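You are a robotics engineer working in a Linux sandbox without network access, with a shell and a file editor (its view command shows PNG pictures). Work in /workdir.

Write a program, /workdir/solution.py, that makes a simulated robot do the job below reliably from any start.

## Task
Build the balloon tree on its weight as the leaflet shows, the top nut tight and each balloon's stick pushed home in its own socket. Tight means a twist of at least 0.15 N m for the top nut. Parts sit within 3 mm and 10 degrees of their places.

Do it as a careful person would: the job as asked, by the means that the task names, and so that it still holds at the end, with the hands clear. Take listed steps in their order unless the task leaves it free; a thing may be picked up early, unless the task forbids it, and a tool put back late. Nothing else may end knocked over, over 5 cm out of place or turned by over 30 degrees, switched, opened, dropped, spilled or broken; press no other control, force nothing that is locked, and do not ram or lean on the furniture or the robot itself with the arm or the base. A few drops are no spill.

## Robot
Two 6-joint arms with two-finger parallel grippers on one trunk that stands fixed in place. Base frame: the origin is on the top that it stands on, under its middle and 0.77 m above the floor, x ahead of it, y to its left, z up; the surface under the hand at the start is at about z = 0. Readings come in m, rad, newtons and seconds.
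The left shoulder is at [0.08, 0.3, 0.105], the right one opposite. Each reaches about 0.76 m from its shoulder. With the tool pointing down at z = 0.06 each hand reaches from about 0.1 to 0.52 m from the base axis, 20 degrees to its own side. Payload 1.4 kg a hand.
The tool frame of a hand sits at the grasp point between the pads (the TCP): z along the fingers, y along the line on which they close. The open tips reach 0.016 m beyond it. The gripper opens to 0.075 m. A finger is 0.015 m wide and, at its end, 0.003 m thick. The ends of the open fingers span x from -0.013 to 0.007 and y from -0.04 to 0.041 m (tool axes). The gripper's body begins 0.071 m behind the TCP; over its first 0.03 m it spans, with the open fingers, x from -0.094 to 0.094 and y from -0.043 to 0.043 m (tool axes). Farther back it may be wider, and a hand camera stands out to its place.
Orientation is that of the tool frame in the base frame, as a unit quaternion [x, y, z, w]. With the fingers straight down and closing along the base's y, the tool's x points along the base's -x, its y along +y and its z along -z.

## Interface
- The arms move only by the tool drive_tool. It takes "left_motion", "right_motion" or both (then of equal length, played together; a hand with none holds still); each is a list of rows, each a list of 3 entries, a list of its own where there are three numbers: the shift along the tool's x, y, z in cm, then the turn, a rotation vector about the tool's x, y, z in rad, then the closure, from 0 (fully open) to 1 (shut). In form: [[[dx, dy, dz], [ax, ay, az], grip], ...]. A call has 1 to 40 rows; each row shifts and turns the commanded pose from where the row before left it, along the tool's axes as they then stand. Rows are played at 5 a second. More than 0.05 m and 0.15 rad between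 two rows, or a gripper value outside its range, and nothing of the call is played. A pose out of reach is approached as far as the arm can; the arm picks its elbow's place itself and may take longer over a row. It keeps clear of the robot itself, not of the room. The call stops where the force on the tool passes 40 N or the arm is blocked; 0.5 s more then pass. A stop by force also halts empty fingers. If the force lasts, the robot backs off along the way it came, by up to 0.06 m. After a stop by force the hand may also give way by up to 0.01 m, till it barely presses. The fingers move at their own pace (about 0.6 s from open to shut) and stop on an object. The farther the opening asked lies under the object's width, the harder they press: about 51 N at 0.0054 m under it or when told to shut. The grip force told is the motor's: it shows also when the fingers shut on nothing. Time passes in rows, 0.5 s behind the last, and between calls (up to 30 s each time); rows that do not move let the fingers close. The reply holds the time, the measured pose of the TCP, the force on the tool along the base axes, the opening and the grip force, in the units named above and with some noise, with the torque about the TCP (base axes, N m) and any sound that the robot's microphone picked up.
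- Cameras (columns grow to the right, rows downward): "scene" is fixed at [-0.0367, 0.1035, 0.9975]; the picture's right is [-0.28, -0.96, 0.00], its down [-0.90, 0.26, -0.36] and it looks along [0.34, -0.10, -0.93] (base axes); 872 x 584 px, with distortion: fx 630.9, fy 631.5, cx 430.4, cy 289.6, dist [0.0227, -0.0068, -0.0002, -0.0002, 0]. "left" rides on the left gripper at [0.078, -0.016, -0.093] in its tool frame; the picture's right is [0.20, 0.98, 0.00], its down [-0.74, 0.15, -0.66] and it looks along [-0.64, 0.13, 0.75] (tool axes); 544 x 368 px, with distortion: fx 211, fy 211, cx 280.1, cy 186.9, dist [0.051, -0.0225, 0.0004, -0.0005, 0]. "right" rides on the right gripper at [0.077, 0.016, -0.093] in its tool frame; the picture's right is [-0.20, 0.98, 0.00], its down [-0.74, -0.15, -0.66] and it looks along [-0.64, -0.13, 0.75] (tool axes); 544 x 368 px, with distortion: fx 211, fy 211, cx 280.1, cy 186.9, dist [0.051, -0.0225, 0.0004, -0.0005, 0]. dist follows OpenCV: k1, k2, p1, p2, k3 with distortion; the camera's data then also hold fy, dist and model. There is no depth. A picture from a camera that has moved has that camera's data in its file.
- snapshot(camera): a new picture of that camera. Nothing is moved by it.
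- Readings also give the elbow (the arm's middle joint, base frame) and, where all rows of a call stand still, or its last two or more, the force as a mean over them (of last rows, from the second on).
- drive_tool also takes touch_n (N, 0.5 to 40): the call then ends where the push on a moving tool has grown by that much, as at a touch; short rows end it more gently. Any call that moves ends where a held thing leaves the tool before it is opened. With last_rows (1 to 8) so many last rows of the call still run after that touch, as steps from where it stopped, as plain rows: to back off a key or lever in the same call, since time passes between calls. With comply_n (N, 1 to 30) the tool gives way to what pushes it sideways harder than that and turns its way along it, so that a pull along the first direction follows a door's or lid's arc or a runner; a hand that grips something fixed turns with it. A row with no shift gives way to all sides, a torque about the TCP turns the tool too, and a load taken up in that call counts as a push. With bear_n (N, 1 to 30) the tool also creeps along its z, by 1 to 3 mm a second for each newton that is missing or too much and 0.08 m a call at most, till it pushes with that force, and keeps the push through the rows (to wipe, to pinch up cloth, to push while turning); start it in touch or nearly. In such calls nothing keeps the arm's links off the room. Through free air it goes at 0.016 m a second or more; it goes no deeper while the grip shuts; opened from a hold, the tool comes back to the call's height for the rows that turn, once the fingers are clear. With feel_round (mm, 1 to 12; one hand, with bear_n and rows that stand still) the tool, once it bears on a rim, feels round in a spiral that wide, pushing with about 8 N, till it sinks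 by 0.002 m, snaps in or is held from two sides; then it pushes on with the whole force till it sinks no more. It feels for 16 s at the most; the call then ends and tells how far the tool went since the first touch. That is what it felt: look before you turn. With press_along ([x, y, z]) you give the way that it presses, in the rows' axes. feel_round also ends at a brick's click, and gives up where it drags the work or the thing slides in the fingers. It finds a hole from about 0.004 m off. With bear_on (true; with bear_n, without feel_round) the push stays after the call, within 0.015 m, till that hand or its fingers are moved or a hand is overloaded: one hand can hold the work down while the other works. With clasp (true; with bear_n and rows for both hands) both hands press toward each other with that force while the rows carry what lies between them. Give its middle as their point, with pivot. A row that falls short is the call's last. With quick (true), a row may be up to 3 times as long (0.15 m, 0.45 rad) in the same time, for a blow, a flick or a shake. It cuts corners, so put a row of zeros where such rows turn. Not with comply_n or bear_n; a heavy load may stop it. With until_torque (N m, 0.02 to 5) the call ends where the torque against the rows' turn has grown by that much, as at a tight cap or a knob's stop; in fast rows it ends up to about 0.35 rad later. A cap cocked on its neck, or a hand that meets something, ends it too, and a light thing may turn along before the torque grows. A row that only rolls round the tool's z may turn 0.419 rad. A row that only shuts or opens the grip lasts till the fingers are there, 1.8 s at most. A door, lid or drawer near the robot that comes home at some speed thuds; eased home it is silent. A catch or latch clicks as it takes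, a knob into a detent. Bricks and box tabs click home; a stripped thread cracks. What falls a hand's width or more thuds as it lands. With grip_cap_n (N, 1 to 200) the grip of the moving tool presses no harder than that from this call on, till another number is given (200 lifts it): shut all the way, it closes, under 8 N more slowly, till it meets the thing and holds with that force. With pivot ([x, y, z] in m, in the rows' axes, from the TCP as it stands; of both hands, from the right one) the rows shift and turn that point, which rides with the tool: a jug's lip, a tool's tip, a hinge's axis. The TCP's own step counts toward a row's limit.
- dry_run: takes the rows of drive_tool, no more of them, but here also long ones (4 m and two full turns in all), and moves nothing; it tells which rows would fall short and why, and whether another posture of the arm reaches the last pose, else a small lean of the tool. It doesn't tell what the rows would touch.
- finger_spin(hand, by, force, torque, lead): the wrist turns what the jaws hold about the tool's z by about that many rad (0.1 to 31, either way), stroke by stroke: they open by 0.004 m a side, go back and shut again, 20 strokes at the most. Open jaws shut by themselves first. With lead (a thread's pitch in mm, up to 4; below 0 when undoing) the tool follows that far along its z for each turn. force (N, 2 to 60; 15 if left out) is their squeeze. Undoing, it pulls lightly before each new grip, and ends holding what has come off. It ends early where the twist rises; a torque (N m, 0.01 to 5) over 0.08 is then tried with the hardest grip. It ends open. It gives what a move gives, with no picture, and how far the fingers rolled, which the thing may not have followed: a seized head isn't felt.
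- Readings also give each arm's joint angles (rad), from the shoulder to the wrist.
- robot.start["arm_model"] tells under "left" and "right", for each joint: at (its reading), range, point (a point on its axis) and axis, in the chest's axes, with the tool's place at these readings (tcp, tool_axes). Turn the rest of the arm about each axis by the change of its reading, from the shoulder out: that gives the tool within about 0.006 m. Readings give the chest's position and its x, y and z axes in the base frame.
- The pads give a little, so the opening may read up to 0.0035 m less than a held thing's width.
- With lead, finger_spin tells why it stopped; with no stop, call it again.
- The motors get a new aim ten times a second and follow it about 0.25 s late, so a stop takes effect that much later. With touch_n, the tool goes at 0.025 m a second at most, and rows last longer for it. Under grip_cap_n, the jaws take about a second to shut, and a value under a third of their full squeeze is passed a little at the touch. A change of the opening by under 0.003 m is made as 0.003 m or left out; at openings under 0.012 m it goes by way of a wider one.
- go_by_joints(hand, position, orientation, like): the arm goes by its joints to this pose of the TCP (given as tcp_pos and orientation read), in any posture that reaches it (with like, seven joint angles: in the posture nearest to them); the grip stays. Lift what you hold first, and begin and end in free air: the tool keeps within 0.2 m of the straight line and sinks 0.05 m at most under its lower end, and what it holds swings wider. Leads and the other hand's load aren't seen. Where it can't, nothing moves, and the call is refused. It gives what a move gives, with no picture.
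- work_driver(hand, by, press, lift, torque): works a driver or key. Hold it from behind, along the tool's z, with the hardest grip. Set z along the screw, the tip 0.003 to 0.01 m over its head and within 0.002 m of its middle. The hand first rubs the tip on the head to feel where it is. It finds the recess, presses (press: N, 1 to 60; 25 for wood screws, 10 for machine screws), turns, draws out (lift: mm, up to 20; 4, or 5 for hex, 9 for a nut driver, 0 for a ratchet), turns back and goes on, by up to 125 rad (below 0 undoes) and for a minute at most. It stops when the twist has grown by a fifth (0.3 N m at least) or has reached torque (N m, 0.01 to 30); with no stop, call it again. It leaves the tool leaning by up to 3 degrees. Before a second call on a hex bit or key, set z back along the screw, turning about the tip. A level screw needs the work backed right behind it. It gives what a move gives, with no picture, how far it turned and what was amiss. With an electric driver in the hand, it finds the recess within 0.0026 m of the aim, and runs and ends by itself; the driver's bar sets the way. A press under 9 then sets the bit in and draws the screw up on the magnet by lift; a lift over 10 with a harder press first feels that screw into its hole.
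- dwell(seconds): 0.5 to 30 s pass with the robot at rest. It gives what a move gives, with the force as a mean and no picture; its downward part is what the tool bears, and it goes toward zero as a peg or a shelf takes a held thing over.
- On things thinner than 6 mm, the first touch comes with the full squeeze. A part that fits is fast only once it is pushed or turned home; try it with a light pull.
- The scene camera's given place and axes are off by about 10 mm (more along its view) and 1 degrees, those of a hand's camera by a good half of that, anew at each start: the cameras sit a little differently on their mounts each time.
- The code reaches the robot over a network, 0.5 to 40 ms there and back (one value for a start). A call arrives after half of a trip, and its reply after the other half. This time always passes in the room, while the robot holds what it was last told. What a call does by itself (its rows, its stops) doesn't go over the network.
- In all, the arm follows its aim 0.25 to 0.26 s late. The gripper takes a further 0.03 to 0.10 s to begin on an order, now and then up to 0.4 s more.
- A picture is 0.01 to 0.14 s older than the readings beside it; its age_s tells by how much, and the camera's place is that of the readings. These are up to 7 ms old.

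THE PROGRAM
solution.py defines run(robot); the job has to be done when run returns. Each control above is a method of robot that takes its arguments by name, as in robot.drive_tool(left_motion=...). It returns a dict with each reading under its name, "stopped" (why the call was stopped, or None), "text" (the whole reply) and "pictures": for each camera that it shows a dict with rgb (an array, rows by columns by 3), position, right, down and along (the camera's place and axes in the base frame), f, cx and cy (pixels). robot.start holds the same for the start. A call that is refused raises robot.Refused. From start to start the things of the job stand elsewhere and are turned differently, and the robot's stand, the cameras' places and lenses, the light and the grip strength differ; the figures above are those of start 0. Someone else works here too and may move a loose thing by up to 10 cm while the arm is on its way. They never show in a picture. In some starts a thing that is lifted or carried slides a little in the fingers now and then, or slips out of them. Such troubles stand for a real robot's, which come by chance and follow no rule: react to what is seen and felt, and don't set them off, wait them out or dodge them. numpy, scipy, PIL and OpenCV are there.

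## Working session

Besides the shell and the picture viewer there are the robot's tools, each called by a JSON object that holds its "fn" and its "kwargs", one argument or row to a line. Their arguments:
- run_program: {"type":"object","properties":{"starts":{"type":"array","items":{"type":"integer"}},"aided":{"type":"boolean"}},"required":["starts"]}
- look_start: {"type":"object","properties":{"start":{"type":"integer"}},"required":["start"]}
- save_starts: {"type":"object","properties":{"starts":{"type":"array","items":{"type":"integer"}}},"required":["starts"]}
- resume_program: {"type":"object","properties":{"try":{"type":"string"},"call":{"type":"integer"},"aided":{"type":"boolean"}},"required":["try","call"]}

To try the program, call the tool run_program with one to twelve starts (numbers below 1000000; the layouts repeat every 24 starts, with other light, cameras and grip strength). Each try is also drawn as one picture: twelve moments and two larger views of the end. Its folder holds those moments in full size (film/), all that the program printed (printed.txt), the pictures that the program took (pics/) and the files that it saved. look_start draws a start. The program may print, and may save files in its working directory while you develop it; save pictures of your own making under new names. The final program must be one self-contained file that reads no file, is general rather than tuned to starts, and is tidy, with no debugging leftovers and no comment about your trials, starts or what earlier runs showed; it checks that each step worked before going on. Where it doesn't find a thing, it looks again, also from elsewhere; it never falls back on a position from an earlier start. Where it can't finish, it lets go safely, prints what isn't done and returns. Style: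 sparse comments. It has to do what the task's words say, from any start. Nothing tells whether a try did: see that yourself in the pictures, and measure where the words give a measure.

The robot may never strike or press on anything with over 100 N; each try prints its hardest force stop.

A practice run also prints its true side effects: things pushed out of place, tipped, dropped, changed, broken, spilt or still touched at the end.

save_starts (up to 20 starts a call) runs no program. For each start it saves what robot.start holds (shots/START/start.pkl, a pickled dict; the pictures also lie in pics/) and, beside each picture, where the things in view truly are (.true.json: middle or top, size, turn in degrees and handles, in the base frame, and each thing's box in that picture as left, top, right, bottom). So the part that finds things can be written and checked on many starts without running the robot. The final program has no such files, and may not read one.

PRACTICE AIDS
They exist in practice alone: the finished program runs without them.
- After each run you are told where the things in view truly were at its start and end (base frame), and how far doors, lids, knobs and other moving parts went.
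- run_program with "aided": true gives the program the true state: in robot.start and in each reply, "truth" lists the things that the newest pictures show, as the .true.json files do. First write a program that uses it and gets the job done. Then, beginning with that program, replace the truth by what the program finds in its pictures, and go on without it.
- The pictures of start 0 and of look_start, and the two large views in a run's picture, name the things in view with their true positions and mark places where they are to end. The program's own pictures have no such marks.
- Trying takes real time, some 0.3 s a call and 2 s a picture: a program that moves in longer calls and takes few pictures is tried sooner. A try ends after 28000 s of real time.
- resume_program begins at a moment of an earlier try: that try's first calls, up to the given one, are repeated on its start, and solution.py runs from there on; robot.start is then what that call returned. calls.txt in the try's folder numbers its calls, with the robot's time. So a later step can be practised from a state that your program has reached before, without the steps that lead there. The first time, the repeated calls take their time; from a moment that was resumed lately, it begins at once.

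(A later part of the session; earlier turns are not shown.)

```bash
cd /workdir && cat src/m_build.py
```

```text
# ---------------------------------------------------------------- building the tree

SEATED_ON = np.diag(np.square([0.0005, 0.0005, 0.002, 0.02, 0.02, 0.05]))
STROKE = 1.7
PATIENCE = 50


class Builder(Planner):

    def __init__(self, robot):
        super().__init__(robot)
        self.stood = self.tight = self.done = False
        self.handovers = 0

    def stand_weight(self):
        """Drag the weight by its rod to where the tree can be built."""
        weight, goal = self.weight, self.best_stand()
        parts = [(thing.shape, thing.T) for thing in self.tree() if thing is not weight]
        free = [g for g in grasps('weight') for B in [tool_beads('left', g.opening)]
                if clearance_of(apply(g.G, B[:, :3]), B[:, 3], parts) > 0.003]
        for _ in range(5):
            W, options = weight.T, []
            if not free or not differ('weight', W, goal, 0.008, 0.07):
                break
            for share in (1, 0.8, 0.6, 0.45, 0.3):
                way = [blend(W, goal, s) for s in np.linspace(0, share, 6)]

                def dragging(T, G, grasp):
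                    return taking(T, G, grasp)[:3] + [(at @ G, grasp.opening, 0.008) for at in way[1:]] + [
                        (backed(way[-1] @ G, grasp.approach - 0.015), grasp.opening, 0.008)]

                options = [(ease - 3 * grasp.spot[2, 3], hand, grasp) for hand in HANDS for grasp, ease in eases(rated(
                    self.room(hand, (OTHER[hand], weight)), W[None], free, dragging)).items()]
                if options:
                    break
            if not options:
                break
            _, hand, grasp = max(options, key=lambda option: option[0])
            self.make_room(hand, [at @ grasp.G for at in way])
            self.take(hand, weight, grasp, W)
            try:
                self.glide(hand, way[-1] @ inv(weight.T), 0.004, force=4 * EZ, about=weight.T)
            finally:
                self.release(hand, grasp.opening)
                T = pose(rz(heading(weight.T[:3, 0])), apply(weight.T, grasp.spot[:3, 3]) * [1, 1, 0])
                self.world.reset(weight, None, T, np.diag(np.square([0.005, 0.005, 0, 0, 0, 0.06])))
            self.retreat(hand, grasp.approach)
            self.look([hand, 'scene'])
        self.stood = True

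    def offset(self, thing, place, S, aside=np.zeros(3)):
        """How far the thing's lower end lies beside its way in, and how far above its seat."""
        D = inv(self.site(place) @ S) @ self.where(thing)
        bottom = thing.shape.corners[:, 2].min()
        return norm((apply(D, [0, 0, bottom]) - aside)[:2]), D[2, 3]

    def measure(self, hand, place, S, afresh):
        """See the held thing over its place from two sides; gives the cameras that go on watching."""
        thing, other, room = self.held(hand), OTHER[hand], self.room(hand)
        seat, grasp, stubby = self.site(place) @ S, self.holding(hand), thing.kind == 'bow'
        keep_off = [(thing.shape, seat)] + [body for tool, _, _ in place.putting(seat, grasp.G, grasp) for body in arm_bodies(
            room.stand @ links(hand, room.solve(tool)[0]), grasp.opening)]
        point = apply(raised(seat, place.depth + HOVER / 2 + stubby * PEG / 2), [0, 0, thing.shape.corners[:, 2].min()])
        shots = []
        for _ in range(2 + afresh):
            if self.observe(other, point, [shot.C[:3, 3] for shot in shots], keep_off, axis=seat[:3, 2], level=stubby):
                shots.append(self.snap(other))
        self.world.loosen(self.weight, NUDGED)
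        self.check_load(hand, [hand], shots)
        return HANDS if shots else [hand]

    def line_up(self, hand, place, S, cameras):
        """Bring the thing to just over its place."""
        thing = self.held(hand)
        tip = [0, 0, thing.shape.corners[:, 2].min()]
        for attempt, up in enumerate((0.004, 0.003, 0.003)):
            goal = raised(self.site(place) @ S, place.depth + up)
            if attempt == 0:
                self.glide(hand, goal @ inv(thing.T), 0.004)
            self.servo(hand, goal @ inv(thing.T), apply(thing.T, tip), goal[:3, 2], 0.0007, 0.016, 5)
            if thing in self.look(cameras, [thing]):
                raise Setback('the %s is not in the fingers as it was' % thing.kind)
            if self.offset(thing, place, S)[0] < 0.0007:
                break

    def feel_in(self, hand, place, S, mouth):
        """Enter a mouth in short steps. Where they meet its rim, the thing is lifted off and aimed anew, in a widening spiral."""
        thing, seat = self.held(hand), self.site(place) @ S
        tip, aside, misses, rise, before = apply(thing.T, [0, 0, thing.shape.corners[:, 2].min()]), np.zeros(3), 0, 0, 0
        for step in range(22):
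            beside, height = self.offset(thing, place, S, aside)
            if beside > 0.005 or height < max(mouth - 0.006, place.rest + 0.0012):
                return beside < 0.005
            aimed, stalled = beside < 0.0008 + 0.00004 * step, rise < 0 and before - 0.001 < height < mouth + 0.002
            misses += stalled and aimed
            aside = rz(2.4 * misses) @ EX * 0.0005 * np.sqrt(max(misses - 1, 0))
            if stalled and (not aimed or misses % 3 == 0):
                rise = 0.002
            else:
                rise = -0.003 if aimed or height < mouth + 0.0005 else 0
            self.servo(hand, seat @ pose(None, aside + EZ * (height + rise)) @ inv(thing.T), tip, seat[:3, 2], 0, 0.016, 1, 1)
            before = height
        return False

    def sink(self, hand, place, S, up, jiggles):
        """Lower the thing along its way to so far above its seat, jiggling it if it catches."""
        thing, seat = self.held(hand), self.site(place) @ S
        self.glide(hand, raised(seat, up - 0.001) @ inv(thing.T), 0.002 if up > place.depth - 0.02 else 0.005)
        for reach in (0.001, 0.0016, 0.0022)[:jiggles]:
            height = self.offset(thing, place, S)[1]
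            if height < up + 0.003:
                break
            a = np.arange(1, 21) * PI / 5
            shifts = np.c_[np.cos(a), np.sin(a), 0 * a] * (reach * np.minimum(np.minimum(a, a[-1] - a) / 1.5, 1))[:, None]
            path = raised(seat, height - 0.006) @ pose(rz(30 * reach * np.sin(0.75 * a)), shifts) @ inv(thing.T)
            self.follow(hand, self.room(hand).solve(path)[0])
            self.glide(hand, raised(seat, max(up - 0.001, height - 0.012)) @ inv(thing.T), 0.002)
        return self.offset(thing, place, S)[1] < up + 0.003

    def slide_home(self, hand, place, S, cameras):
        thing = self.held(hand)
        mouths = (place.depth, place.depth - (ROD_TOP - SHOULDER))[:1 + (thing.kind == 'sleeve')]
        if not all(self.feel_in(hand, place, S, mouth) for mouth in mouths):
            return False
        for up in sorted({max(place.depth - down, place.rest) for down in (0.018, 1)}, reverse=True):
            if not self.sink(hand, place, S, up, 3 if thing.kind in ON_ROD else 1):
                return False
        if place is not TOP_NUT:
            seat = self.site(place) @ S
            self.glide(hand, raised(seat, -0.002) @ inv(thing.T), force=-4 * seat[:3, 2])
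            self.play(hand, [self.arms[hand].q])
        self.world.loosen(self.weight, NUDGED)
        self.check_load(hand, cameras)
        beside, height = self.offset(thing, place, S)
        return beside < 0.003 and -0.004 < height - place.rest < (0.0025 if thing.kind in BALLOONS else 0.0022)

    def put(self, hand, place):
        thing, grasp = self.held(hand), self.holding(hand)
        T = self.put_options(hand, place, [grasp], leeway=0.003)[grasp][1]
        S, tools = inv(self.site(place)) @ T, [stage[0] for stage in place.putting(T, grasp.G, grasp)]
        self.make_room(hand, tools)
        self.reach(hand, tools[2])
        for attempt in range(3):
            cameras = self.measure(hand, place, S, attempt > 0)
            before, grasp = grasp, self.holding(hand)
            turned = norm(rlog((before.G @ thing.T)[:3, :3]))
            if turned > 0.3 or not self.put_options(hand, place, [grasp], leeway=0.005):
                raise Setback('the %s has slid in the fingers' % thing.kind)
            seated = False
            try:
                self.line_up(hand, place, S, cameras)
                seated = self.slide_home(hand, place, S, cameras)
            finally:
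                if not seated:
                    self.glide(hand, raised(self.site(place) @ S, place.depth + HOVER) @ inv(thing.T), 0.004)
                    self.world.loosen(self.weight, 4 * NUDGED)
            if seated:
                break
        else:
            self.shunned[hand].append(tools[0])
            thing.sure = False
            raise Setback('the %s does not go in' % place.name)
        seat = inv(self.weight.T) @ raised(self.site(place) @ (S if thing.kind in SUNK else np.eye(4)), place.rest)
        self.release(hand, grasp.width + 0.008)
        self.world.reset(thing, self.weight, seat, SEATED_ON)
        self.placed[place] = thing
        self.retreat(hand, 0.03)
        self.world.loosen(self.weight, NUDGED)
        self.look(cameras, [thing])

    def turn_nut(self, hand, tilt, roll):
        """Roll the hand about the nut; gives the twist that the wrist reads at the end."""
        here = over_nut(hand, self.weight.T, np.zeros(1), tilt)[0]
        start = heading(here[:3, :3].T @ self.tool(hand)[:3, 0])
        tools = over_nut(hand, self.weight.T, np.linspace(start, roll, int(abs(roll - start) / 0.12) + 2)[1:], tilt)
        reading = self.follow(hand, self.room(hand).solve(tools)[0])
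        if reading['stopped'] or norm(self.tool(hand)[:3, 0] - tools[-1, :3, 0]) > 0.4:
            raise Setback('the %s hand was held up at the nut' % hand)
        return reading[hand + '_wrist_torque'][2]

    def tighten(self, hand, idle):
        """Wind the arm up against the nut; true if the nut bears the twist."""
        arm = self.arms[hand]
        self.set_gap(hand, 0, grip_cap_n=40)
        step, borne = np.linalg.solve(jacobian(hand, self.posture(hand)), [0, 0, 0, 0, 0, -0.02]), []
        for _ in range(16):
            borne.append(self.play(hand, [arm.aim + step])[hand + '_wrist_torque'][2] - idle)
            if len(borne) > 1 and min(borne[-2:]) > 0.24:
                break
        self.play(hand, [arm.q])
        return min(borne[-2:]) > 0.24

    def screwing_stance(self):
        """The hand that turns the nut, its tilt, and where the other one holds the weight down meanwhile."""
        nut, W, rolls = self.placed[TOP_NUT], self.weight.T, np.linspace(-STROKE, STROKE + 0.3, 9)
        rooms = {hand: self.room(hand, (OTHER[hand], nut), 0.04) for hand in HANDS}
        for gap, tilt, hand in product((0.022, 0.012), np.arange(0, 0.16, 0.02), HANDS):
            room, other = rooms[hand], rooms[OTHER[hand]]
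            stroke, margin = room.solve(over_nut(hand, W, rolls, tilt))
            if margin.min() > 0.02 and room.clearance(stroke).min() > 0:
                sweep = [body for q in stroke for body in arm_bodies(room.stand @ links(hand, q), 0.04)]
                for G in self.brace_poses(other.hand, self.where(nut)[:3, 3], sweep)[:60]:
                    at = other.solve(W @ G)[0]
                    if all(min(room.apart(q, other, at), other.apart(at, room, q)) > gap for q in stroke):
                        return hand, tilt, G
        raise Setback('the nut cannot be turned here')

    def screw_nut(self):
        nut, (hand, tilt, G) = self.placed[TOP_NUT], self.screwing_stance()
        other, above = OTHER[hand], shifted(over_nut(hand, self.weight.T, np.zeros(1), tilt + 0.2)[0], 0.035 * EZ)
        self.travel(hand, PARK)
        try:
            self.brace(other, G, 12)
            self.set_free_gap(hand, 0.04)
            self.reach(hand, above)
            self.look([hand])
            self.glide(hand, over_nut(hand, self.weight.T, np.zeros(1), tilt)[0], 0.004)
            self.tight = self.run_nut(hand, tilt)
        finally:
            self.set_gap(hand, 0.04, grip_cap_n=200)
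            self.lean(other, np.zeros(3))
            if not self.tight:
                self.shunned[other] += [self.tool(other)] * 2
        self.turn_nut(hand, tilt, 0)
        self.glide(hand, above)
        self.glide(other, shifted(self.tool(other), 0.012 * EZ))
        self.retreat(other, 0.03)
        for thing in self.parts(SOCKETS):
            self.world.loosen(thing, np.diag(np.square([0, 0, 0, 0, 0, 0.06])))
        self.world.loosen(nut, SEATED_ON)
        self.look(HANDS)
        self.tight &= self.offset(nut, TOP_NUT, np.eye(4))[1] < 0.003
        if not self.tight:
            raise Setback('the nut is not tight')

    def run_nut(self, hand, tilt):
        """Screw the nut down stroke by stroke, with a grip that slips before the thread is overloaded."""
        nut, idle = self.placed[TOP_NUT], [0.1]
        for _ in range(20):
            self.turn_nut(hand, tilt, -STROKE)
            self.servo(hand, over_nut(hand, self.weight.T, np.array([-STROKE]), tilt)[0], within=0.001, tries=2)
            if abs(self.set_gap(hand, 0, grip_cap_n=20) - 0.025) > 0.003:
                raise Setback('the fingers did not shut on the nut')
            for roll in np.linspace(-STROKE, STROKE, 2 if nut.T[2, 3] > TOP_NUT.T[2, 3] + 0.003 else 5)[1:]:
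                twist_read = self.turn_nut(hand, tilt, roll)
                if twist_read < np.median(idle) + 0.08:
                    idle.append(twist_read)
                elif self.tighten(hand, np.median(idle)):
                    nut.T = pose(nut.T[:3, :3], TOP_NUT.T[:3, 3])
                    return True
                else:
                    break
            self.set_gap(hand, 0.04)
            nut.T = shifted(nut.T, -min(0.0006, nut.T[2, 3] - TOP_NUT.T[2, 3]) * EZ)
        return False

    def inspect(self, place):
        """Look closely at a part of the tree; if it isn't in its place, it counts as missing."""
        thing, shots = self.placed[place], []
        for _ in range(2):
            shots += self.close_up(apply(self.where(thing), heart_of(thing.kind)), shots)
        self.world.loosen(self.weight, NUDGED)
        self.world.loosen(thing, np.diag(np.square([0.001, 0.001, 0.003, 0.04, 0.04, 0.3])))
        if thing in self.heed(self.study(shots, [thing])):
            del self.placed[place]
            self.lose(thing)
            raise Setback('the %s is not in its place' % place.name)
        thing.sure = True

    def look_over(self):
        shots = []
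        for hand in HANDS:
            if self.observe(hand, apply(self.weight.T, [0, 0, 0.13]), [shot.C[:3, 3] for shot in shots]):
                shots.append(self.snap(hand))
            self.travel(hand, PARK)
        self.heed(self.study(shots + [self.snap('scene')], []))
        self.done = all(thing.sure for thing in self.placed.values())

    def set_aside(self, wanted, part, hand, grasp, T):
        if not part.sure:
            return self.examine(part)
        self.fetch(hand, part, grasp, T)
        self.set_down(hand, [(WEIGHT_ROOM, pose(None, thing.T[:3, 3] * [1, 1, 0])) for thing in [self.weight, *wanted]])

    def advance(self):
        """Do the next thing that the leaflet asks for."""
        held = [thing for thing in self.parts() if thing.parent in HANDS]
        if not held:
            self.handovers = 0
            self.look(['scene'])
            for slab in (self.block, self.board):
                if not slab.sure:
                    self.locate(slab)
            for place, thing in self.placed.items():
                if not thing.sure:
                    return self.inspect(place)
        if not self.stood and not held:
            return self.stand_weight()
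        if TOP_NUT in self.placed and not self.tight:
            return self.screw_nut()
        places = self.open_places()
        if not places:
            return self.look_over()
        things = held or [thing for thing in self.parts({place.kind for place in places}) if thing.parent is None]
        if not things:
            raise Setback('the %s cannot be found' % places[0].name)
        unsure = [thing for thing in things if not thing.sure and not held]
        if unsure:
            return self.examine(unsure[0])
        plan = self.handovers < 5 and self.choose(places, things, EFFORTS[:2])
        obstacle = not plan and not held and self.in_the_way(places, things)
        if obstacle:
            return self.set_aside(things, *obstacle)
        plan = plan or self.handovers < 5 and self.choose(places, things, EFFORTS[2:])
        awkward = not plan and not held and (self.any_take(things, 0.002) or self.any_take(things, 0.004))
        if awkward:
            return self.set_aside(things, *awkward)
        if not plan:
            things[0].sure = False
            raise Setback('no way was found to bring the %s in' % ' or the '.join(place.name for place in places))
        place, thing, hand, grasp, T, handover = plan
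        if not held:
            self.fetch(hand, thing, grasp, T)
        elif handover:
            self.handovers += 1
            self.hand_over(hand, *handover)
        else:
            self.put(hand, place)

    def recover(self):
        """After a setback: unload the arms, and find out how things stand."""
        for hand in HANDS:
            self.relax(hand)
            if self.held(hand) and self.arms[hand].gap < 0.002:
                self.lose(self.held(hand))
        if self.locate(self.weight):
            self.stood = False
        for hand in HANDS:
            if self.held(hand) and not self.held(hand).sure:
                self.set_down(hand)
        if self.missing() and not any(map(self.held, HANDS)):
            self.take_stock()

    def build(self):
        troubled, patience, placed = False, PATIENCE, 0
        while not self.done and patience > 0:
            try:
                if troubled:
                    self.recover()
                troubled, patience = False, patience - 1
                self.advance()
            except (Setback, self.robot.Refused) as trouble:
                print('Setback:', trouble)
                troubled, patience = True, patience - 3
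            if len(self.placed) > placed:
                patience, placed = PATIENCE, len(self.placed)

    def stand_down(self):
        """Lay down what is held, and take the hands away."""
        for hand in HANDS:
            try:
                if self.held(hand):
                    self.set_down(hand)
                self.travel(hand, PARK)
            except (Setback, self.robot.Refused) as trouble:
                print('Setback:', trouble)

    def undone(self):
        return [place.name for place in PLACES if place not in self.placed] + ['tightening of the nut'] * (not self.tight)
```

```bash
cd /workdir && cat src/h_arms.py src/j_watch.py
```

```text
# ---------------------------------------------------------------- moving the arms

HOME = np.array([0, -0.12, 1.42, 1.26, PI / 2, 0])
PARK = np.array([-0.8, -0.37, 1.62, 1.26, PI / 2, 0])
FRICTION = np.array([0.48, 0.54, 0.67, 0.1, 0.112, 0.14])
LOAD_FRICTION = np.array([0.12, 0.133, 0.123, 0.07, 0.2, 0.12])
JERK = np.array([0.004, 0.0025, 0.003, 0.0035, 0.0025, 0.003])
STIFFNESS = np.array([80, 80, 80, 10, 10, 10])
WIDE, NARROW = 0.075, 0.014
OTHER = {'left': 'right', 'right': 'left'}


class Setback(Exception):
    """A step didn't go as planned."""


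def lag_of(hand, q, effort=0):
    """How far an aim has to be ahead of each joint to move it."""
    return (FRICTION + LOAD_FRICTION * np.abs(effort - gravity_torque(hand, q))) / STIFFNESS


class Arm:
    """One arm's readings, and what it was last told."""

    def __init__(self, hand, reading):
        self.hand, self.grip, self.way, self.adrift = hand, 0.0, np.zeros(6), False
        self.q = read_joints(hand, reading)
        self.note(reading)
        self.aim = self.q

    def note(self, reading):
        q = read_joints(self.hand, reading)
        self.way = np.clip(self.way + (q - self.q) / np.maximum(BACKLASH, 0.002), -1, 1)
        self.q, self.gap = q, reading[self.hand + '_finger_gap']
        self.force = np.array(reading.get(self.hand + '_mean force', reading[self.hand + '_ft_force']))

    def stance(self):
        return Stance(self.hand, self.q, self.way, self.gap)


def rows_between(hand, aims, grip):
    T = fk(hand, np.array(aims))
    return [[(100 * d[:3]).tolist(), d[3:].tolist(), float(grip)] for d in map(untwist, inv(T[:-1]) @ T[1:])]


def in_rows(hand, start, aims):
    """The aims, with more put between those that are too far apart for a row."""
    out = [start]
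    for aim in aims:
        step = untwist(inv(fk(hand, out[-1])) @ fk(hand, aim))
        n = 1.2 * max(norm(step[:3]) / 0.049, norm(step[3:]) / 0.148)
        out += list(np.linspace(out[-1], aim, int(n) + 2)[1:]) if n > 1.2 else [aim]
    return out[1:]


def eased(hand, a, b):
    """Joint aims from a to b, one a row, that start and end slowly."""
    T = fk(hand, np.linspace(a, b, 13))
    D = np.array([untwist(step) for step in inv(T[:-1]) @ T[1:]])
    rows = 12 * max(norm(D[:, :3]).max() / 0.046, norm(D[:, 3:]).max() / 0.14, np.abs(b - a).max() / 12 / 0.16)
    n = int(np.ceil(rows)) + 2
    speed = np.minimum(np.minimum(np.arange(n) + 1, n - np.arange(n)), 2.0)
    return list(a + np.cumsum(speed)[:, None] / speed.sum() * (b - a))


class Rig:
    """The robot, with the estimate of where it and the things truly are."""

    def __init__(self, robot):
        self.robot, self.world, self.gains = robot, World(robot.start), {}
        self.arms = {hand: Arm(hand, robot.start) for hand in HANDS}
        self.unknown, self.ignored, self.refuted, self.shunned = [], [], [], {hand: [] for hand in HANDS}

    def call(self, name, **arguments):
        reading = getattr(self.robot, name)(**arguments)
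        for arm in self.arms.values():
            before = arm.q
            arm.note(reading)
            self.world.wander(arm.hand, norm(arm.q - before))
        return reading

    def stances(self):
        return {hand: arm.stance() for hand, arm in self.arms.items()}

    def posture(self, hand):
        return self.world.true_q(hand, self.arms[hand].stance())

    def tool(self, hand):
        return self.world.stand(hand) @ fk(hand, self.posture(hand))

    def where(self, thing):
        if thing.parent is None:
            return thing.T
        return (self.where(thing.parent) if isinstance(thing.parent, Thing) else self.tool(thing.parent)) @ thing.T

    def held(self, hand):
        return next((thing for thing in self.world.things if thing.parent == hand), None)

    def bodies(self, but=()):
        """Shapes and poses of all things and both arms, except the ones named."""
        out = [(thing.shape, self.where(thing)) for thing in self.world.things
               if thing not in (*but, *self.ignored) and thing.parent not in but]
        for hand in HANDS:
            if hand not in but:
                out += arm_bodies(self.world.stand(hand) @ links(hand, self.posture(hand)), self.arms[hand].gap)
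        return out + self.unknown

    def room(self, hand, but=(), gap=None, laden=True):
        load = self.held(hand) if laden else None
        return Room(hand, self.world, self.bodies((hand, *but)), self.arms[hand].gap if gap is None else gap,
                    load and (load.shape, load.T), self.shunned[hand])

    def snap(self, camera):
        shot = Shot(camera, self.robot.snapshot(camera=camera)['pictures'][camera], self.stances())
        shot.gain = self.gains.get(camera, shot.gain)
        self.world.aim(shot)
        shot.blank([], afresh=True)
        return shot

    def play(self, hand, aims, **options):
        """Send the joints these aims, one a row."""
        arm = self.arms[hand]
        aims = in_rows(hand, arm.aim, np.clip(aims, Q_LOW + 0.005, Q_HIGH - 0.005))
        for first in range(0, len(aims), 40):
            part = aims[first:first + 40]
            reading = self.call('drive_tool', **{hand + '_motion': rows_between(hand, [arm.aim] + part, arm.grip)}, **options)
            short = 'out of reach' in reading['text']
            arm.aim = arm.q if reading['stopped'] or short else part[-1]
            if short and not reading['stopped']:
                self.relax(hand)
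            if short or reading['stopped']:
                break
        return reading

    def relax(self, hand):
        """Take the commanded pose back to where the arm stands."""
        arm = self.arms[hand]
        q, T = arm.q, fk(hand, arm.q)
        try:
            self.call('go_by_joints', hand=hand, position=T[:3, 3].tolist(),
                      orientation=Rotation.from_matrix(T[:3, :3]).as_quat().tolist(), like=np.insert(q, 2, 0).tolist())
            arm.aim, arm.adrift = q, False
        except self.robot.Refused:
            arm.adrift = True

    def follow(self, hand, path, force=np.zeros(3), **options):
        """Go through true joint angles, one a row; each aim is ahead by what friction and the tool's force take."""
        arm, path = self.arms[hand], np.array(path)
        way, slack, aims = np.zeros(6), arm.way, []
        for q, step in zip(path, np.diff(path, axis=0, prepend=[self.posture(hand)])):
            way, slack = np.clip(way + step / 0.0015, -1, 1), np.clip(slack + step / 0.001, -1, 1)
            effort = force @ jacobian(hand, q)[:3]
            ahead = lag_of(hand, q, effort) * way + effort * (1 / STIFFNESS + np.r_[0, FLEX])
            aims.append(q - Stance(hand, q, slack, 0).terms @ self.world.error[hand] + ahead)
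        reading = self.play(hand, aims, **options)
        if not reading['stopped']:
            arm.way = np.where(np.ptp(path, axis=0) > 0.02, slack, arm.way)
        return reading

    def make_room(self, hand, tools):
        """Send the other arm away if it is near where this one is going."""
        other, load = OTHER[hand], self.held(hand)
        room = Room(hand, self.world, [], WIDE, load and (load.shape, load.T))
        q = room.solve(np.array(tools))[0]
        alone = room.clearance(q)
        room.bodies += self.bodies((hand, None, *(thing for thing in self.world.things if thing.parent != other)))
        if (room.clearance(q) < np.minimum(alone, 0.045) - 1e-4).any():
            route = self.way_to(other, PARK)
            if not route:
                self.travel(hand, PARK)
            self.travel(other, PARK, route)

    def way_to(self, hand, goal, margins=(0.02, 0.02, 0.012)):
        room, start = self.room(hand), self.posture(hand)
        if room.clearance(goal)[0] < -0.004:
            return None
        return next(filter(None, (room.route(start, goal, margin) for margin in margins)), None)

    def travel(self, hand, goal, route=None):
        """Go to a posture by a free way; the other arm makes room if it has to and is free to."""
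        other = OTHER[hand]
        route = route or self.way_to(hand, goal)
        if not route and not self.held(other) and norm(self.arms[other].q - PARK) > 0.2:
            away = self.way_to(other, PARK)
            if away:
                self.travel(other, PARK, away)
        route = route or self.way_to(hand, goal, (0.02, 0.012, 0.012, 0.008, 0.008, 0.008))
        if not route:
            raise Setback('no free way for the %s arm' % hand)
        if self.arms[hand].adrift:
            self.relax(hand)
        path = [q for a, b in zip(route, route[1:]) for q in eased(hand, a, b) + [b]]
        stopped = self.follow(hand, path)['stopped']
        miss = untwist(inv(fk(hand, goal)) @ fk(hand, self.posture(hand)))
        if stopped or norm(miss[:3]) > 0.015 or norm(miss[3:]) > 0.08:
            path = np.array(route[:1] + path)
            reached = np.argmin(norm(path - self.posture(hand)))
            self.relax(hand)
            self.follow(hand, path[reached::-1][:6])
            raise Setback('the %s arm was held up' % hand)

    def glide(self, hand, goal, step=0.008, about=np.eye(4), **options):
        """Take the tool to a pose; the frame that it turns about, given in its own, goes straight."""
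        start = self.tool(hand)
        change = untwist(inv(start) @ goal)
        n = int(max(norm(change[:3]) / step, norm(change[3:]) / (8 * step))) + 1
        path, margin = self.room(hand).solve(np.array([blend(start @ about, goal @ about, k / n) for k in range(1, n + 1)]) @ inv(about))
        if margin.min() < -0.05:
            raise Setback('the %s arm cannot reach there' % hand)
        return self.follow(hand, path, **options)

    def servo(self, hand, goal, point=np.zeros(3), axis=EZ, within=0.0006, lever=0.02, tries=5, along=0.35, strain=0.007):
        """Bring a point of the tool to where the goal has it. Joints move in jerks, so only those that help are moved."""
        arm = self.arms[hand]
        weigh = np.zeros((6, 6))
        weigh[:3, :3], weigh[3:, 3:] = np.eye(3) - (1 - along) * np.outer(axis, axis), lever * np.eye(3)
        choices = np.array(np.unravel_index(np.arange(1, 64), [2] * 6)).T
        for attempt in range(tries + 1):
            T = self.tool(hand)
            miss = weigh @ np.r_[apply(goal, point) - apply(T, point), rlog(goal[:3, :3] @ T[:3, :3].T)]
            if norm(miss) < within or attempt == tries:
                return norm(miss)
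            J = jacobian(hand, self.posture(hand))
            J[:3] += np.cross(J[3:].T, T[:3, :3] @ point).T
            jerk = JERK * np.hypot(norm(J[:3].T - 0.65 * np.outer(axis @ J[:3], axis)), lever)
            J = weigh @ J
            steps = [np.linalg.solve((J * used).T @ (J * used) + 1e-5 * np.eye(6), (J * used).T @ miss) for used in choices]
            step = min(steps, key=lambda s: norm(miss - J @ s) ** 2 + np.sum(
                (jerk * (s != 0) * np.where(s * arm.way < 0, 1.4, 1)) ** 2))
            way, lag, full = np.sign(step), arm.aim - arm.q, lag_of(hand, arm.q)
            ahead = way * np.where(way * lag > 0.5 * full, np.minimum(way * lag, full + strain), 0.9 * full)
            self.play(hand, [arm.q + np.where(way, step + BACKLASH * (way - arm.way) + ahead, np.clip(lag, -0.6 * full, 0.6 * full))])

    def set_gap(self, hand, gap, **options):
        arm = self.arms[hand]
        letting_go, arm.grip = arm.grip == 1 and gap > 0, float(np.clip(1 - gap / WIDE, 0, 1))
        self.play(hand, [arm.aim], **options)
        if letting_go:
            self.relax(hand)
        return arm.gap

    def set_free_gap(self, hand, gap):
        """Open or narrow the empty fingers, in a posture where they touch nothing by it."""
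        before, room, T = self.arms[hand].gap, self.room(hand), self.tool(hand)
        if abs(before - gap) < 0.002:
            return
        B = np.vstack([tool_beads(hand, between)[:2 * len(FINGER_BEADS)] for between in np.linspace(before, gap, 8)])
        if clearance_of(apply(T, B[:, :3]), B[:, 3], room.bodies) < 0.005:
            tools = np.array([shifted(backed(T, back), up * EZ) for up in (0, 0.02, 0.05) for back in (0.02, 0.04, 0.06, 0)])
            q, margin = room.solve(tools)
            q = q[(margin > 0.05) & (clearance_of(apply(tools, B[:, :3]), B[:, 3], room.bodies) > 0.01) & (room.clearance(q) > 0.01)]
            route = len(q) and self.way_to(hand, q[0])
            self.travel(hand, q[0] if route else PARK, route)
        if self.set_gap(hand, gap) > gap + 0.005:
            self.set_gap(hand, before)
            raise Setback('something is between the %s fingers' % hand)


# ---------------------------------------------------------------- keeping track of things

SURVEY = np.array([[0.32, -0.25, 1.96, 1.33, 0.91, 1.94], [-0.84, -0.1, 1.82, 1.28, 0.76, 1.89], [0.39, -0.32, 1.73, 1.45, 1.61, 0.79],
                   [0.6, -0.02, 1.57, 1.16, 2.18, 1.93], [1.29, -0.39, 1.76, 1.45, 1.79, 0.88], HOME, [0.04, -0.53, 1.87, 1.32, 1.49, -1.4],
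                   [0.65, -0.17, 1.85, 1.37, 2.21, -1.9], [1.26, -0.53, 2.15, 1.32, 2.35, -1.4], [-0.74, -0.21, 1.62, 1.43, 1.5, -1.79]])
WEIGHT_ROOM = limb(drum(0.1, 0, 0.1, 0.13, 8))
ON_ROD = ('sleeve', 'hub4', 'hub2')
STAR = np.vstack([np.zeros(3), np.eye(3), -np.eye(3)])


def attitudes_of_tool(hand, toward, n):
    """Random turns of the tool, of the kind that the arm can take up near a point."""
    q = RNG.uniform([-0.6, 0, 0, 1.1, 0.35, -1.9], [0.6, 0, 0, 3.3, 2.8, 1.9], (n, 6))
    q[:, 0] += heading(apply(mirrored(hand, pose(None, -BASE)), toward) * [1, -1 if hand == 'left' else 1, 1])
    return fk(hand, q)[:, :3, :3]


def sharpness(eye, point, axis):
    """How well a picture from the eye pins the point down in each direction; a stick along the axis shows little along itself."""
    v = unit(point - eye)
    along = axis - (v @ axis)[..., None] * v
    blind = 0.95 * v[..., None] * v[..., None, :] + 0.75 * along[..., None] * along[..., None, :]
    return (np.eye(3) - blind) / np.maximum(norm(point - eye), 0.11)[..., None, None] ** 2


def seen_share(eye, point, bodies, size):
    P = point + 0.4 * size * STAR + size * unit(eye - point)
    hidden = np.zeros(len(P), bool)
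    for shape, T in bodies:
        hidden |= shape.hides((eye - T[:3, 3]) @ T[:3, :3], (P - T[:3, 3]) @ T[:3, :3])
    return 1 - hidden.mean()


class Watcher(Rig):
    """Finds the things, and checks on them."""

    def sweep(self, hand, postures):
        aims = [self.arms[hand].aim]
        for q in postures:
            aims += eased(hand, aims[-1], q)
        if self.play(hand, aims[1:] + aims[-1:])['stopped']:
            raise Setback('the %s arm was held up' % hand)

    def survey(self):
        for hand in HANDS:
            self.sweep(hand, [HOME, PARK])
        scene = self.snap('scene')
        for _ in range(3):
            shots = [scene]
            for hand in HANDS:
                for q in SURVEY:
                    self.sweep(hand, [q])
                    shots.append(self.snap(hand))
                self.sweep(hand, [PARK])
            scene = self.snap('scene')
            if not changed(shots[0], scene):
                break
        self.gains = read_table(self.world, shots)
        self.block, self.board, self.weight, self.leaflet = self.world.things
        for thing in self.world.things:
            thing.sure = True
        self.gather(shots)

    def parts(self, kinds=NEEDED):
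        return [thing for thing in self.world.things if thing.kind in kinds]

    def tree(self):
        return [thing for thing in self.world.things if self.weight in (thing, thing.parent)]

    def missing(self):
        return {kind: n - len(self.parts([kind])) for kind, n in NEEDED.items() if len(self.parts([kind])) < n}

    def gather(self, shots, wanted=None, deck=False, **options):
        """Add those of the missing parts to the world that the shots show, on the boards, the table or also the weight's deck."""
        known, found = self.bodies(HANDS), []
        for kind, worth, T, sigma in find_parts(wanted or self.missing(), shots, known, known[:2 + deck], **options):
            found.append(self.world.add(kind, T, np.zeros(6)))
            self.world.reset(found[-1], None, T, doubt(kind, T, sigma / 2))
            found[-1].worth, found[-1].sure = worth, kind in BALLOONS and T[2, 2] > 0.95 and worth > 1
        return found

    def lose(self, thing):
        self.world.things.remove(thing)

    def look(self, cameras, things=()):
        return self.heed(self.study([self.snap(camera) for camera in cameras], things))

    def heed(self, lost):
        for thing in lost:
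            thing.sure = False
        if self.weight in lost:
            raise Setback('the weight is not where it was')
        return lost

    def study(self, shots, things):
        """Refine the estimate; gives the things that the shots don't show where they should be."""
        things = list(dict.fromkeys([*things, self.block, self.board, *self.tree()]))
        memo, lost = self.world.memo(), []
        while True:
            things = [thing for thing in things if thing not in lost and thing.parent not in lost]
            edges = self.world.absorb(shots, things)
            for thing in things:
                own = [e for (_, key), e in edges.items() if key is thing]
                thing.seen, thing.agreement = sum(e.count for e in own), agreement(own)
            amiss = [t for t in things if t.seen > 25 and t.agreement < 0.2 * t.seen / (t.seen + 20)
                     and not (t.parent is self.weight and t.kind in ON_ROD)]
            if not amiss:
                return lost
            lost += amiss
            self.world.recall(memo)

    def eye(self, hand):
        return (self.tool(hand) @ self.world.mount[hand])[:3, 3]

    def vantage(self, hand, point, eyes=(), keep_off=(), facing=None, axis=np.zeros(3), level=False):
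        """A posture from which the hand's camera adds most to what the eyes see of the point, or None."""
        n, mount, here = 4000, self.world.mount[hand], self.posture(hand)
        room, bodies = self.room(hand, gap=NARROW), self.bodies((hand,))
        room.bodies += keep_off
        known = sum(sharpness(eye, point, axis) for eye in eyes) + np.eye(3)
        size = 0.006 if level else 0.013 if axis.any() else 0.022

        def best(q):
            C = room.tool(q) @ mount
            x, y, z = apply(inv(C), point[None])[:, 0].T
            ok = (np.abs(x) < 0.75 * z) & (-y > 0.1 * z) & (-y < 0.6 * z) & (z > 0.1) & (room.margin(q) > 0.15) & (q[:, 0] < 1.9)
            ok[ok] = room.clearance(q[ok]) > 0.018
            q, places = q[ok], C[ok, :3, 3]
            blur = np.sum(np.linalg.inv(known + sharpness(places, point, axis)) * (np.eye(3) - 0.9 * np.outer(axis, axis)), (1, 2))
            cost = np.log(blur) + np.minimum(norm(q - here), 0.1) + 0.06 * norm(q - here)
            cost += 6 * level * np.maximum(unit(places - point) @ axis - 0.25, 0)
            targets = np.broadcast_to(point, places.shape)
            if facing is not None:
                along = unit(places - point) @ facing
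                cost = cost - 3 * np.log(np.minimum(np.abs(along) / norm(facing), 0.8) + 0.05)
                targets = point + np.sign(along)[:, None] * facing
            return q[sorted(np.argsort(cost)[:50], key=lambda i: cost[i] - 3 * seen_share(places[i], targets[i], bodies, size))[:6]]

        ray = unit(np.c_[RNG.uniform(-0.7, 0.7, n), RNG.uniform(-0.55, -0.15, n), np.ones(n)])
        spot = apply(mount, ray * RNG.uniform(0.13, 0.38, (n, 1)))
        R = attitudes_of_tool(hand, point, n)
        q, margin = room.solve(pose(R, point - (R @ spot[..., None])[..., 0]))
        q = best(np.vstack([here, q[margin > 0.15]]))
        for spread in (0.15, 0.07):
            q = best(np.vstack([q, np.repeat(q, 60, 0) + RNG.normal(size=(60 * len(q), 6)) * spread * [0.5, 1, 1, 1, 1, 2]]))
        return q[0] if len(q) else None

    def observe(self, hand, point, *arguments, **options):
        """Bring the hand's camera to a vantage, if there is one that it can get to."""
        for _ in range(2):
            q = self.vantage(hand, point, *arguments, **options)
            if q is not None:
                if self.arms[hand].gap > NARROW + 0.004:
                    self.set_free_gap(hand, NARROW)
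                route = self.way_to(hand, q, (0.02, 0.014))
                if route:
                    self.travel(hand, q, route)
                    return True
        return False

    def close_up(self, point, shots, facing=None):
        """One more shot of a point, by the nearer hand if it can."""
        for hand in HANDS[::1 if point[1] > 0 else -1]:
            if not self.held(hand) and self.observe(hand, point, [shot.C[:3, 3] for shot in shots], facing=facing):
                return [self.snap(hand)]
        return []

    def examine(self, thing):
        """Look at a loose part from close by, and fit it afresh."""
        shots = []
        for least in (0.7, 0.85):
            point = apply(thing.T, heart_of(thing.kind))
            for _ in range(2):
                shots += self.close_up(point, shots)
            self.study(shots[-2:], [])
            self.lose(thing)
            deck = bool(floor_height(point, [(self.weight.shape, self.weight.T)]))
            found = self.gather(shots + [self.snap('scene')], {thing.kind: 1}, deck, least=least, guesses=[thing.T],
                                low=point[:2] - 0.12, high=point[:2] + 0.12)
            if not found:
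                self.refuted.append((thing.kind, point))
                raise Setback('the %s is not where it was' % thing.kind)
            thing = found[0]
            if thing.worth > 1.1 and norm(apply(thing.T, heart_of(thing.kind)) - point) < 0.03:
                break
        self.study(shots, found)
        for _ in range(4 if thing.kind == 'nut' else 0):
            vote = socket_side(thing.T, shots, self.bodies((*HANDS, thing)))
            if vote < 0:
                self.world.reset(thing, None, thing.T @ pose(rx(PI)), self.world.cov[thing.at, thing.at].diagonal() * np.eye(6))
            if abs(vote) > 0.25:
                break
            shots = self.close_up(thing.T[:3, 3], shots, thing.T[:3, 2] * NUT / 2) + shots
            self.study(shots[:1], found)
        thing.sure = True

    def tour(self):
        """Shots of the whole table, taken with heed to what stands on it."""
        shots = []
        for hand in HANDS:
            self.travel(hand, PARK)
        for hand in HANDS:
            for q in SURVEY:
                if self.room(hand).clearance(q)[0] > 0.03:
                    self.travel(hand, q)
                    shots.append(self.snap(hand))
            self.travel(hand, PARK)
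        return shots + [self.snap('scene')]

    def locate(self, base):
        """Make sure of where the weight or a board stands; tells whether it has moved."""
        before = base.T
        riders = [t for t in self.parts() if t.parent is None and floor_height(apply(t.T, heart_of(t.kind)), [(base.shape, before)]) > 0]
        self.world.loosen(base, 9 * NUDGED)
        for attempt in range(3):
            shots = self.tour() if attempt == 2 else [self.snap(camera) for camera in ('scene', *HANDS)]
            if base in self.study(shots, []) or base.seen < 40:
                near = np.linspace(-0.12, 0.12, 9)
                T = find_standing(base.kind, shots, before[0, 3] + near, before[1, 3] + near, heading(before[:3, 0]) + 5 * near)[0]
                self.world.reset(base, None, T, np.diag(np.square([0.008, 0.008, 0, 0, 0, 0.06])))
                if base in self.study(shots, []) or base.agreement < 0.3:
                    base.T = before
                    self.unknown = [(WEIGHT_ROOM, before)] * (base is self.weight)
                    for hand in HANDS:
                        self.travel(hand, PARK)
                    continue
            self.unknown, base.sure = [], True
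            moved = differ(base.kind, before, base.T, 0.006, 0.05)
            for thing in riders if moved else []:
                T = base.T @ inv(before) @ thing.T
                self.world.reset(thing, None, T, doubt(thing.kind, T, SEATED / 2))
            return moved
        raise Setback('the %s cannot be found' % base.kind)

    def take_stock(self):
        """Check on all loose parts, and look for the missing ones."""
        shots = self.tour()
        for thing in self.study(shots, [thing for thing in self.parts() if thing.parent is None]):
            if thing.kind in NEEDED and thing.parent is None:
                self.lose(thing)
        self.gather(shots, but=self.refuted)
        if self.missing():
            self.gather(shots, deck=True, least=0.95, but=self.refuted, low=self.weight.T[:2, 3] - 0.1, high=self.weight.T[:2, 3] + 0.1)
```

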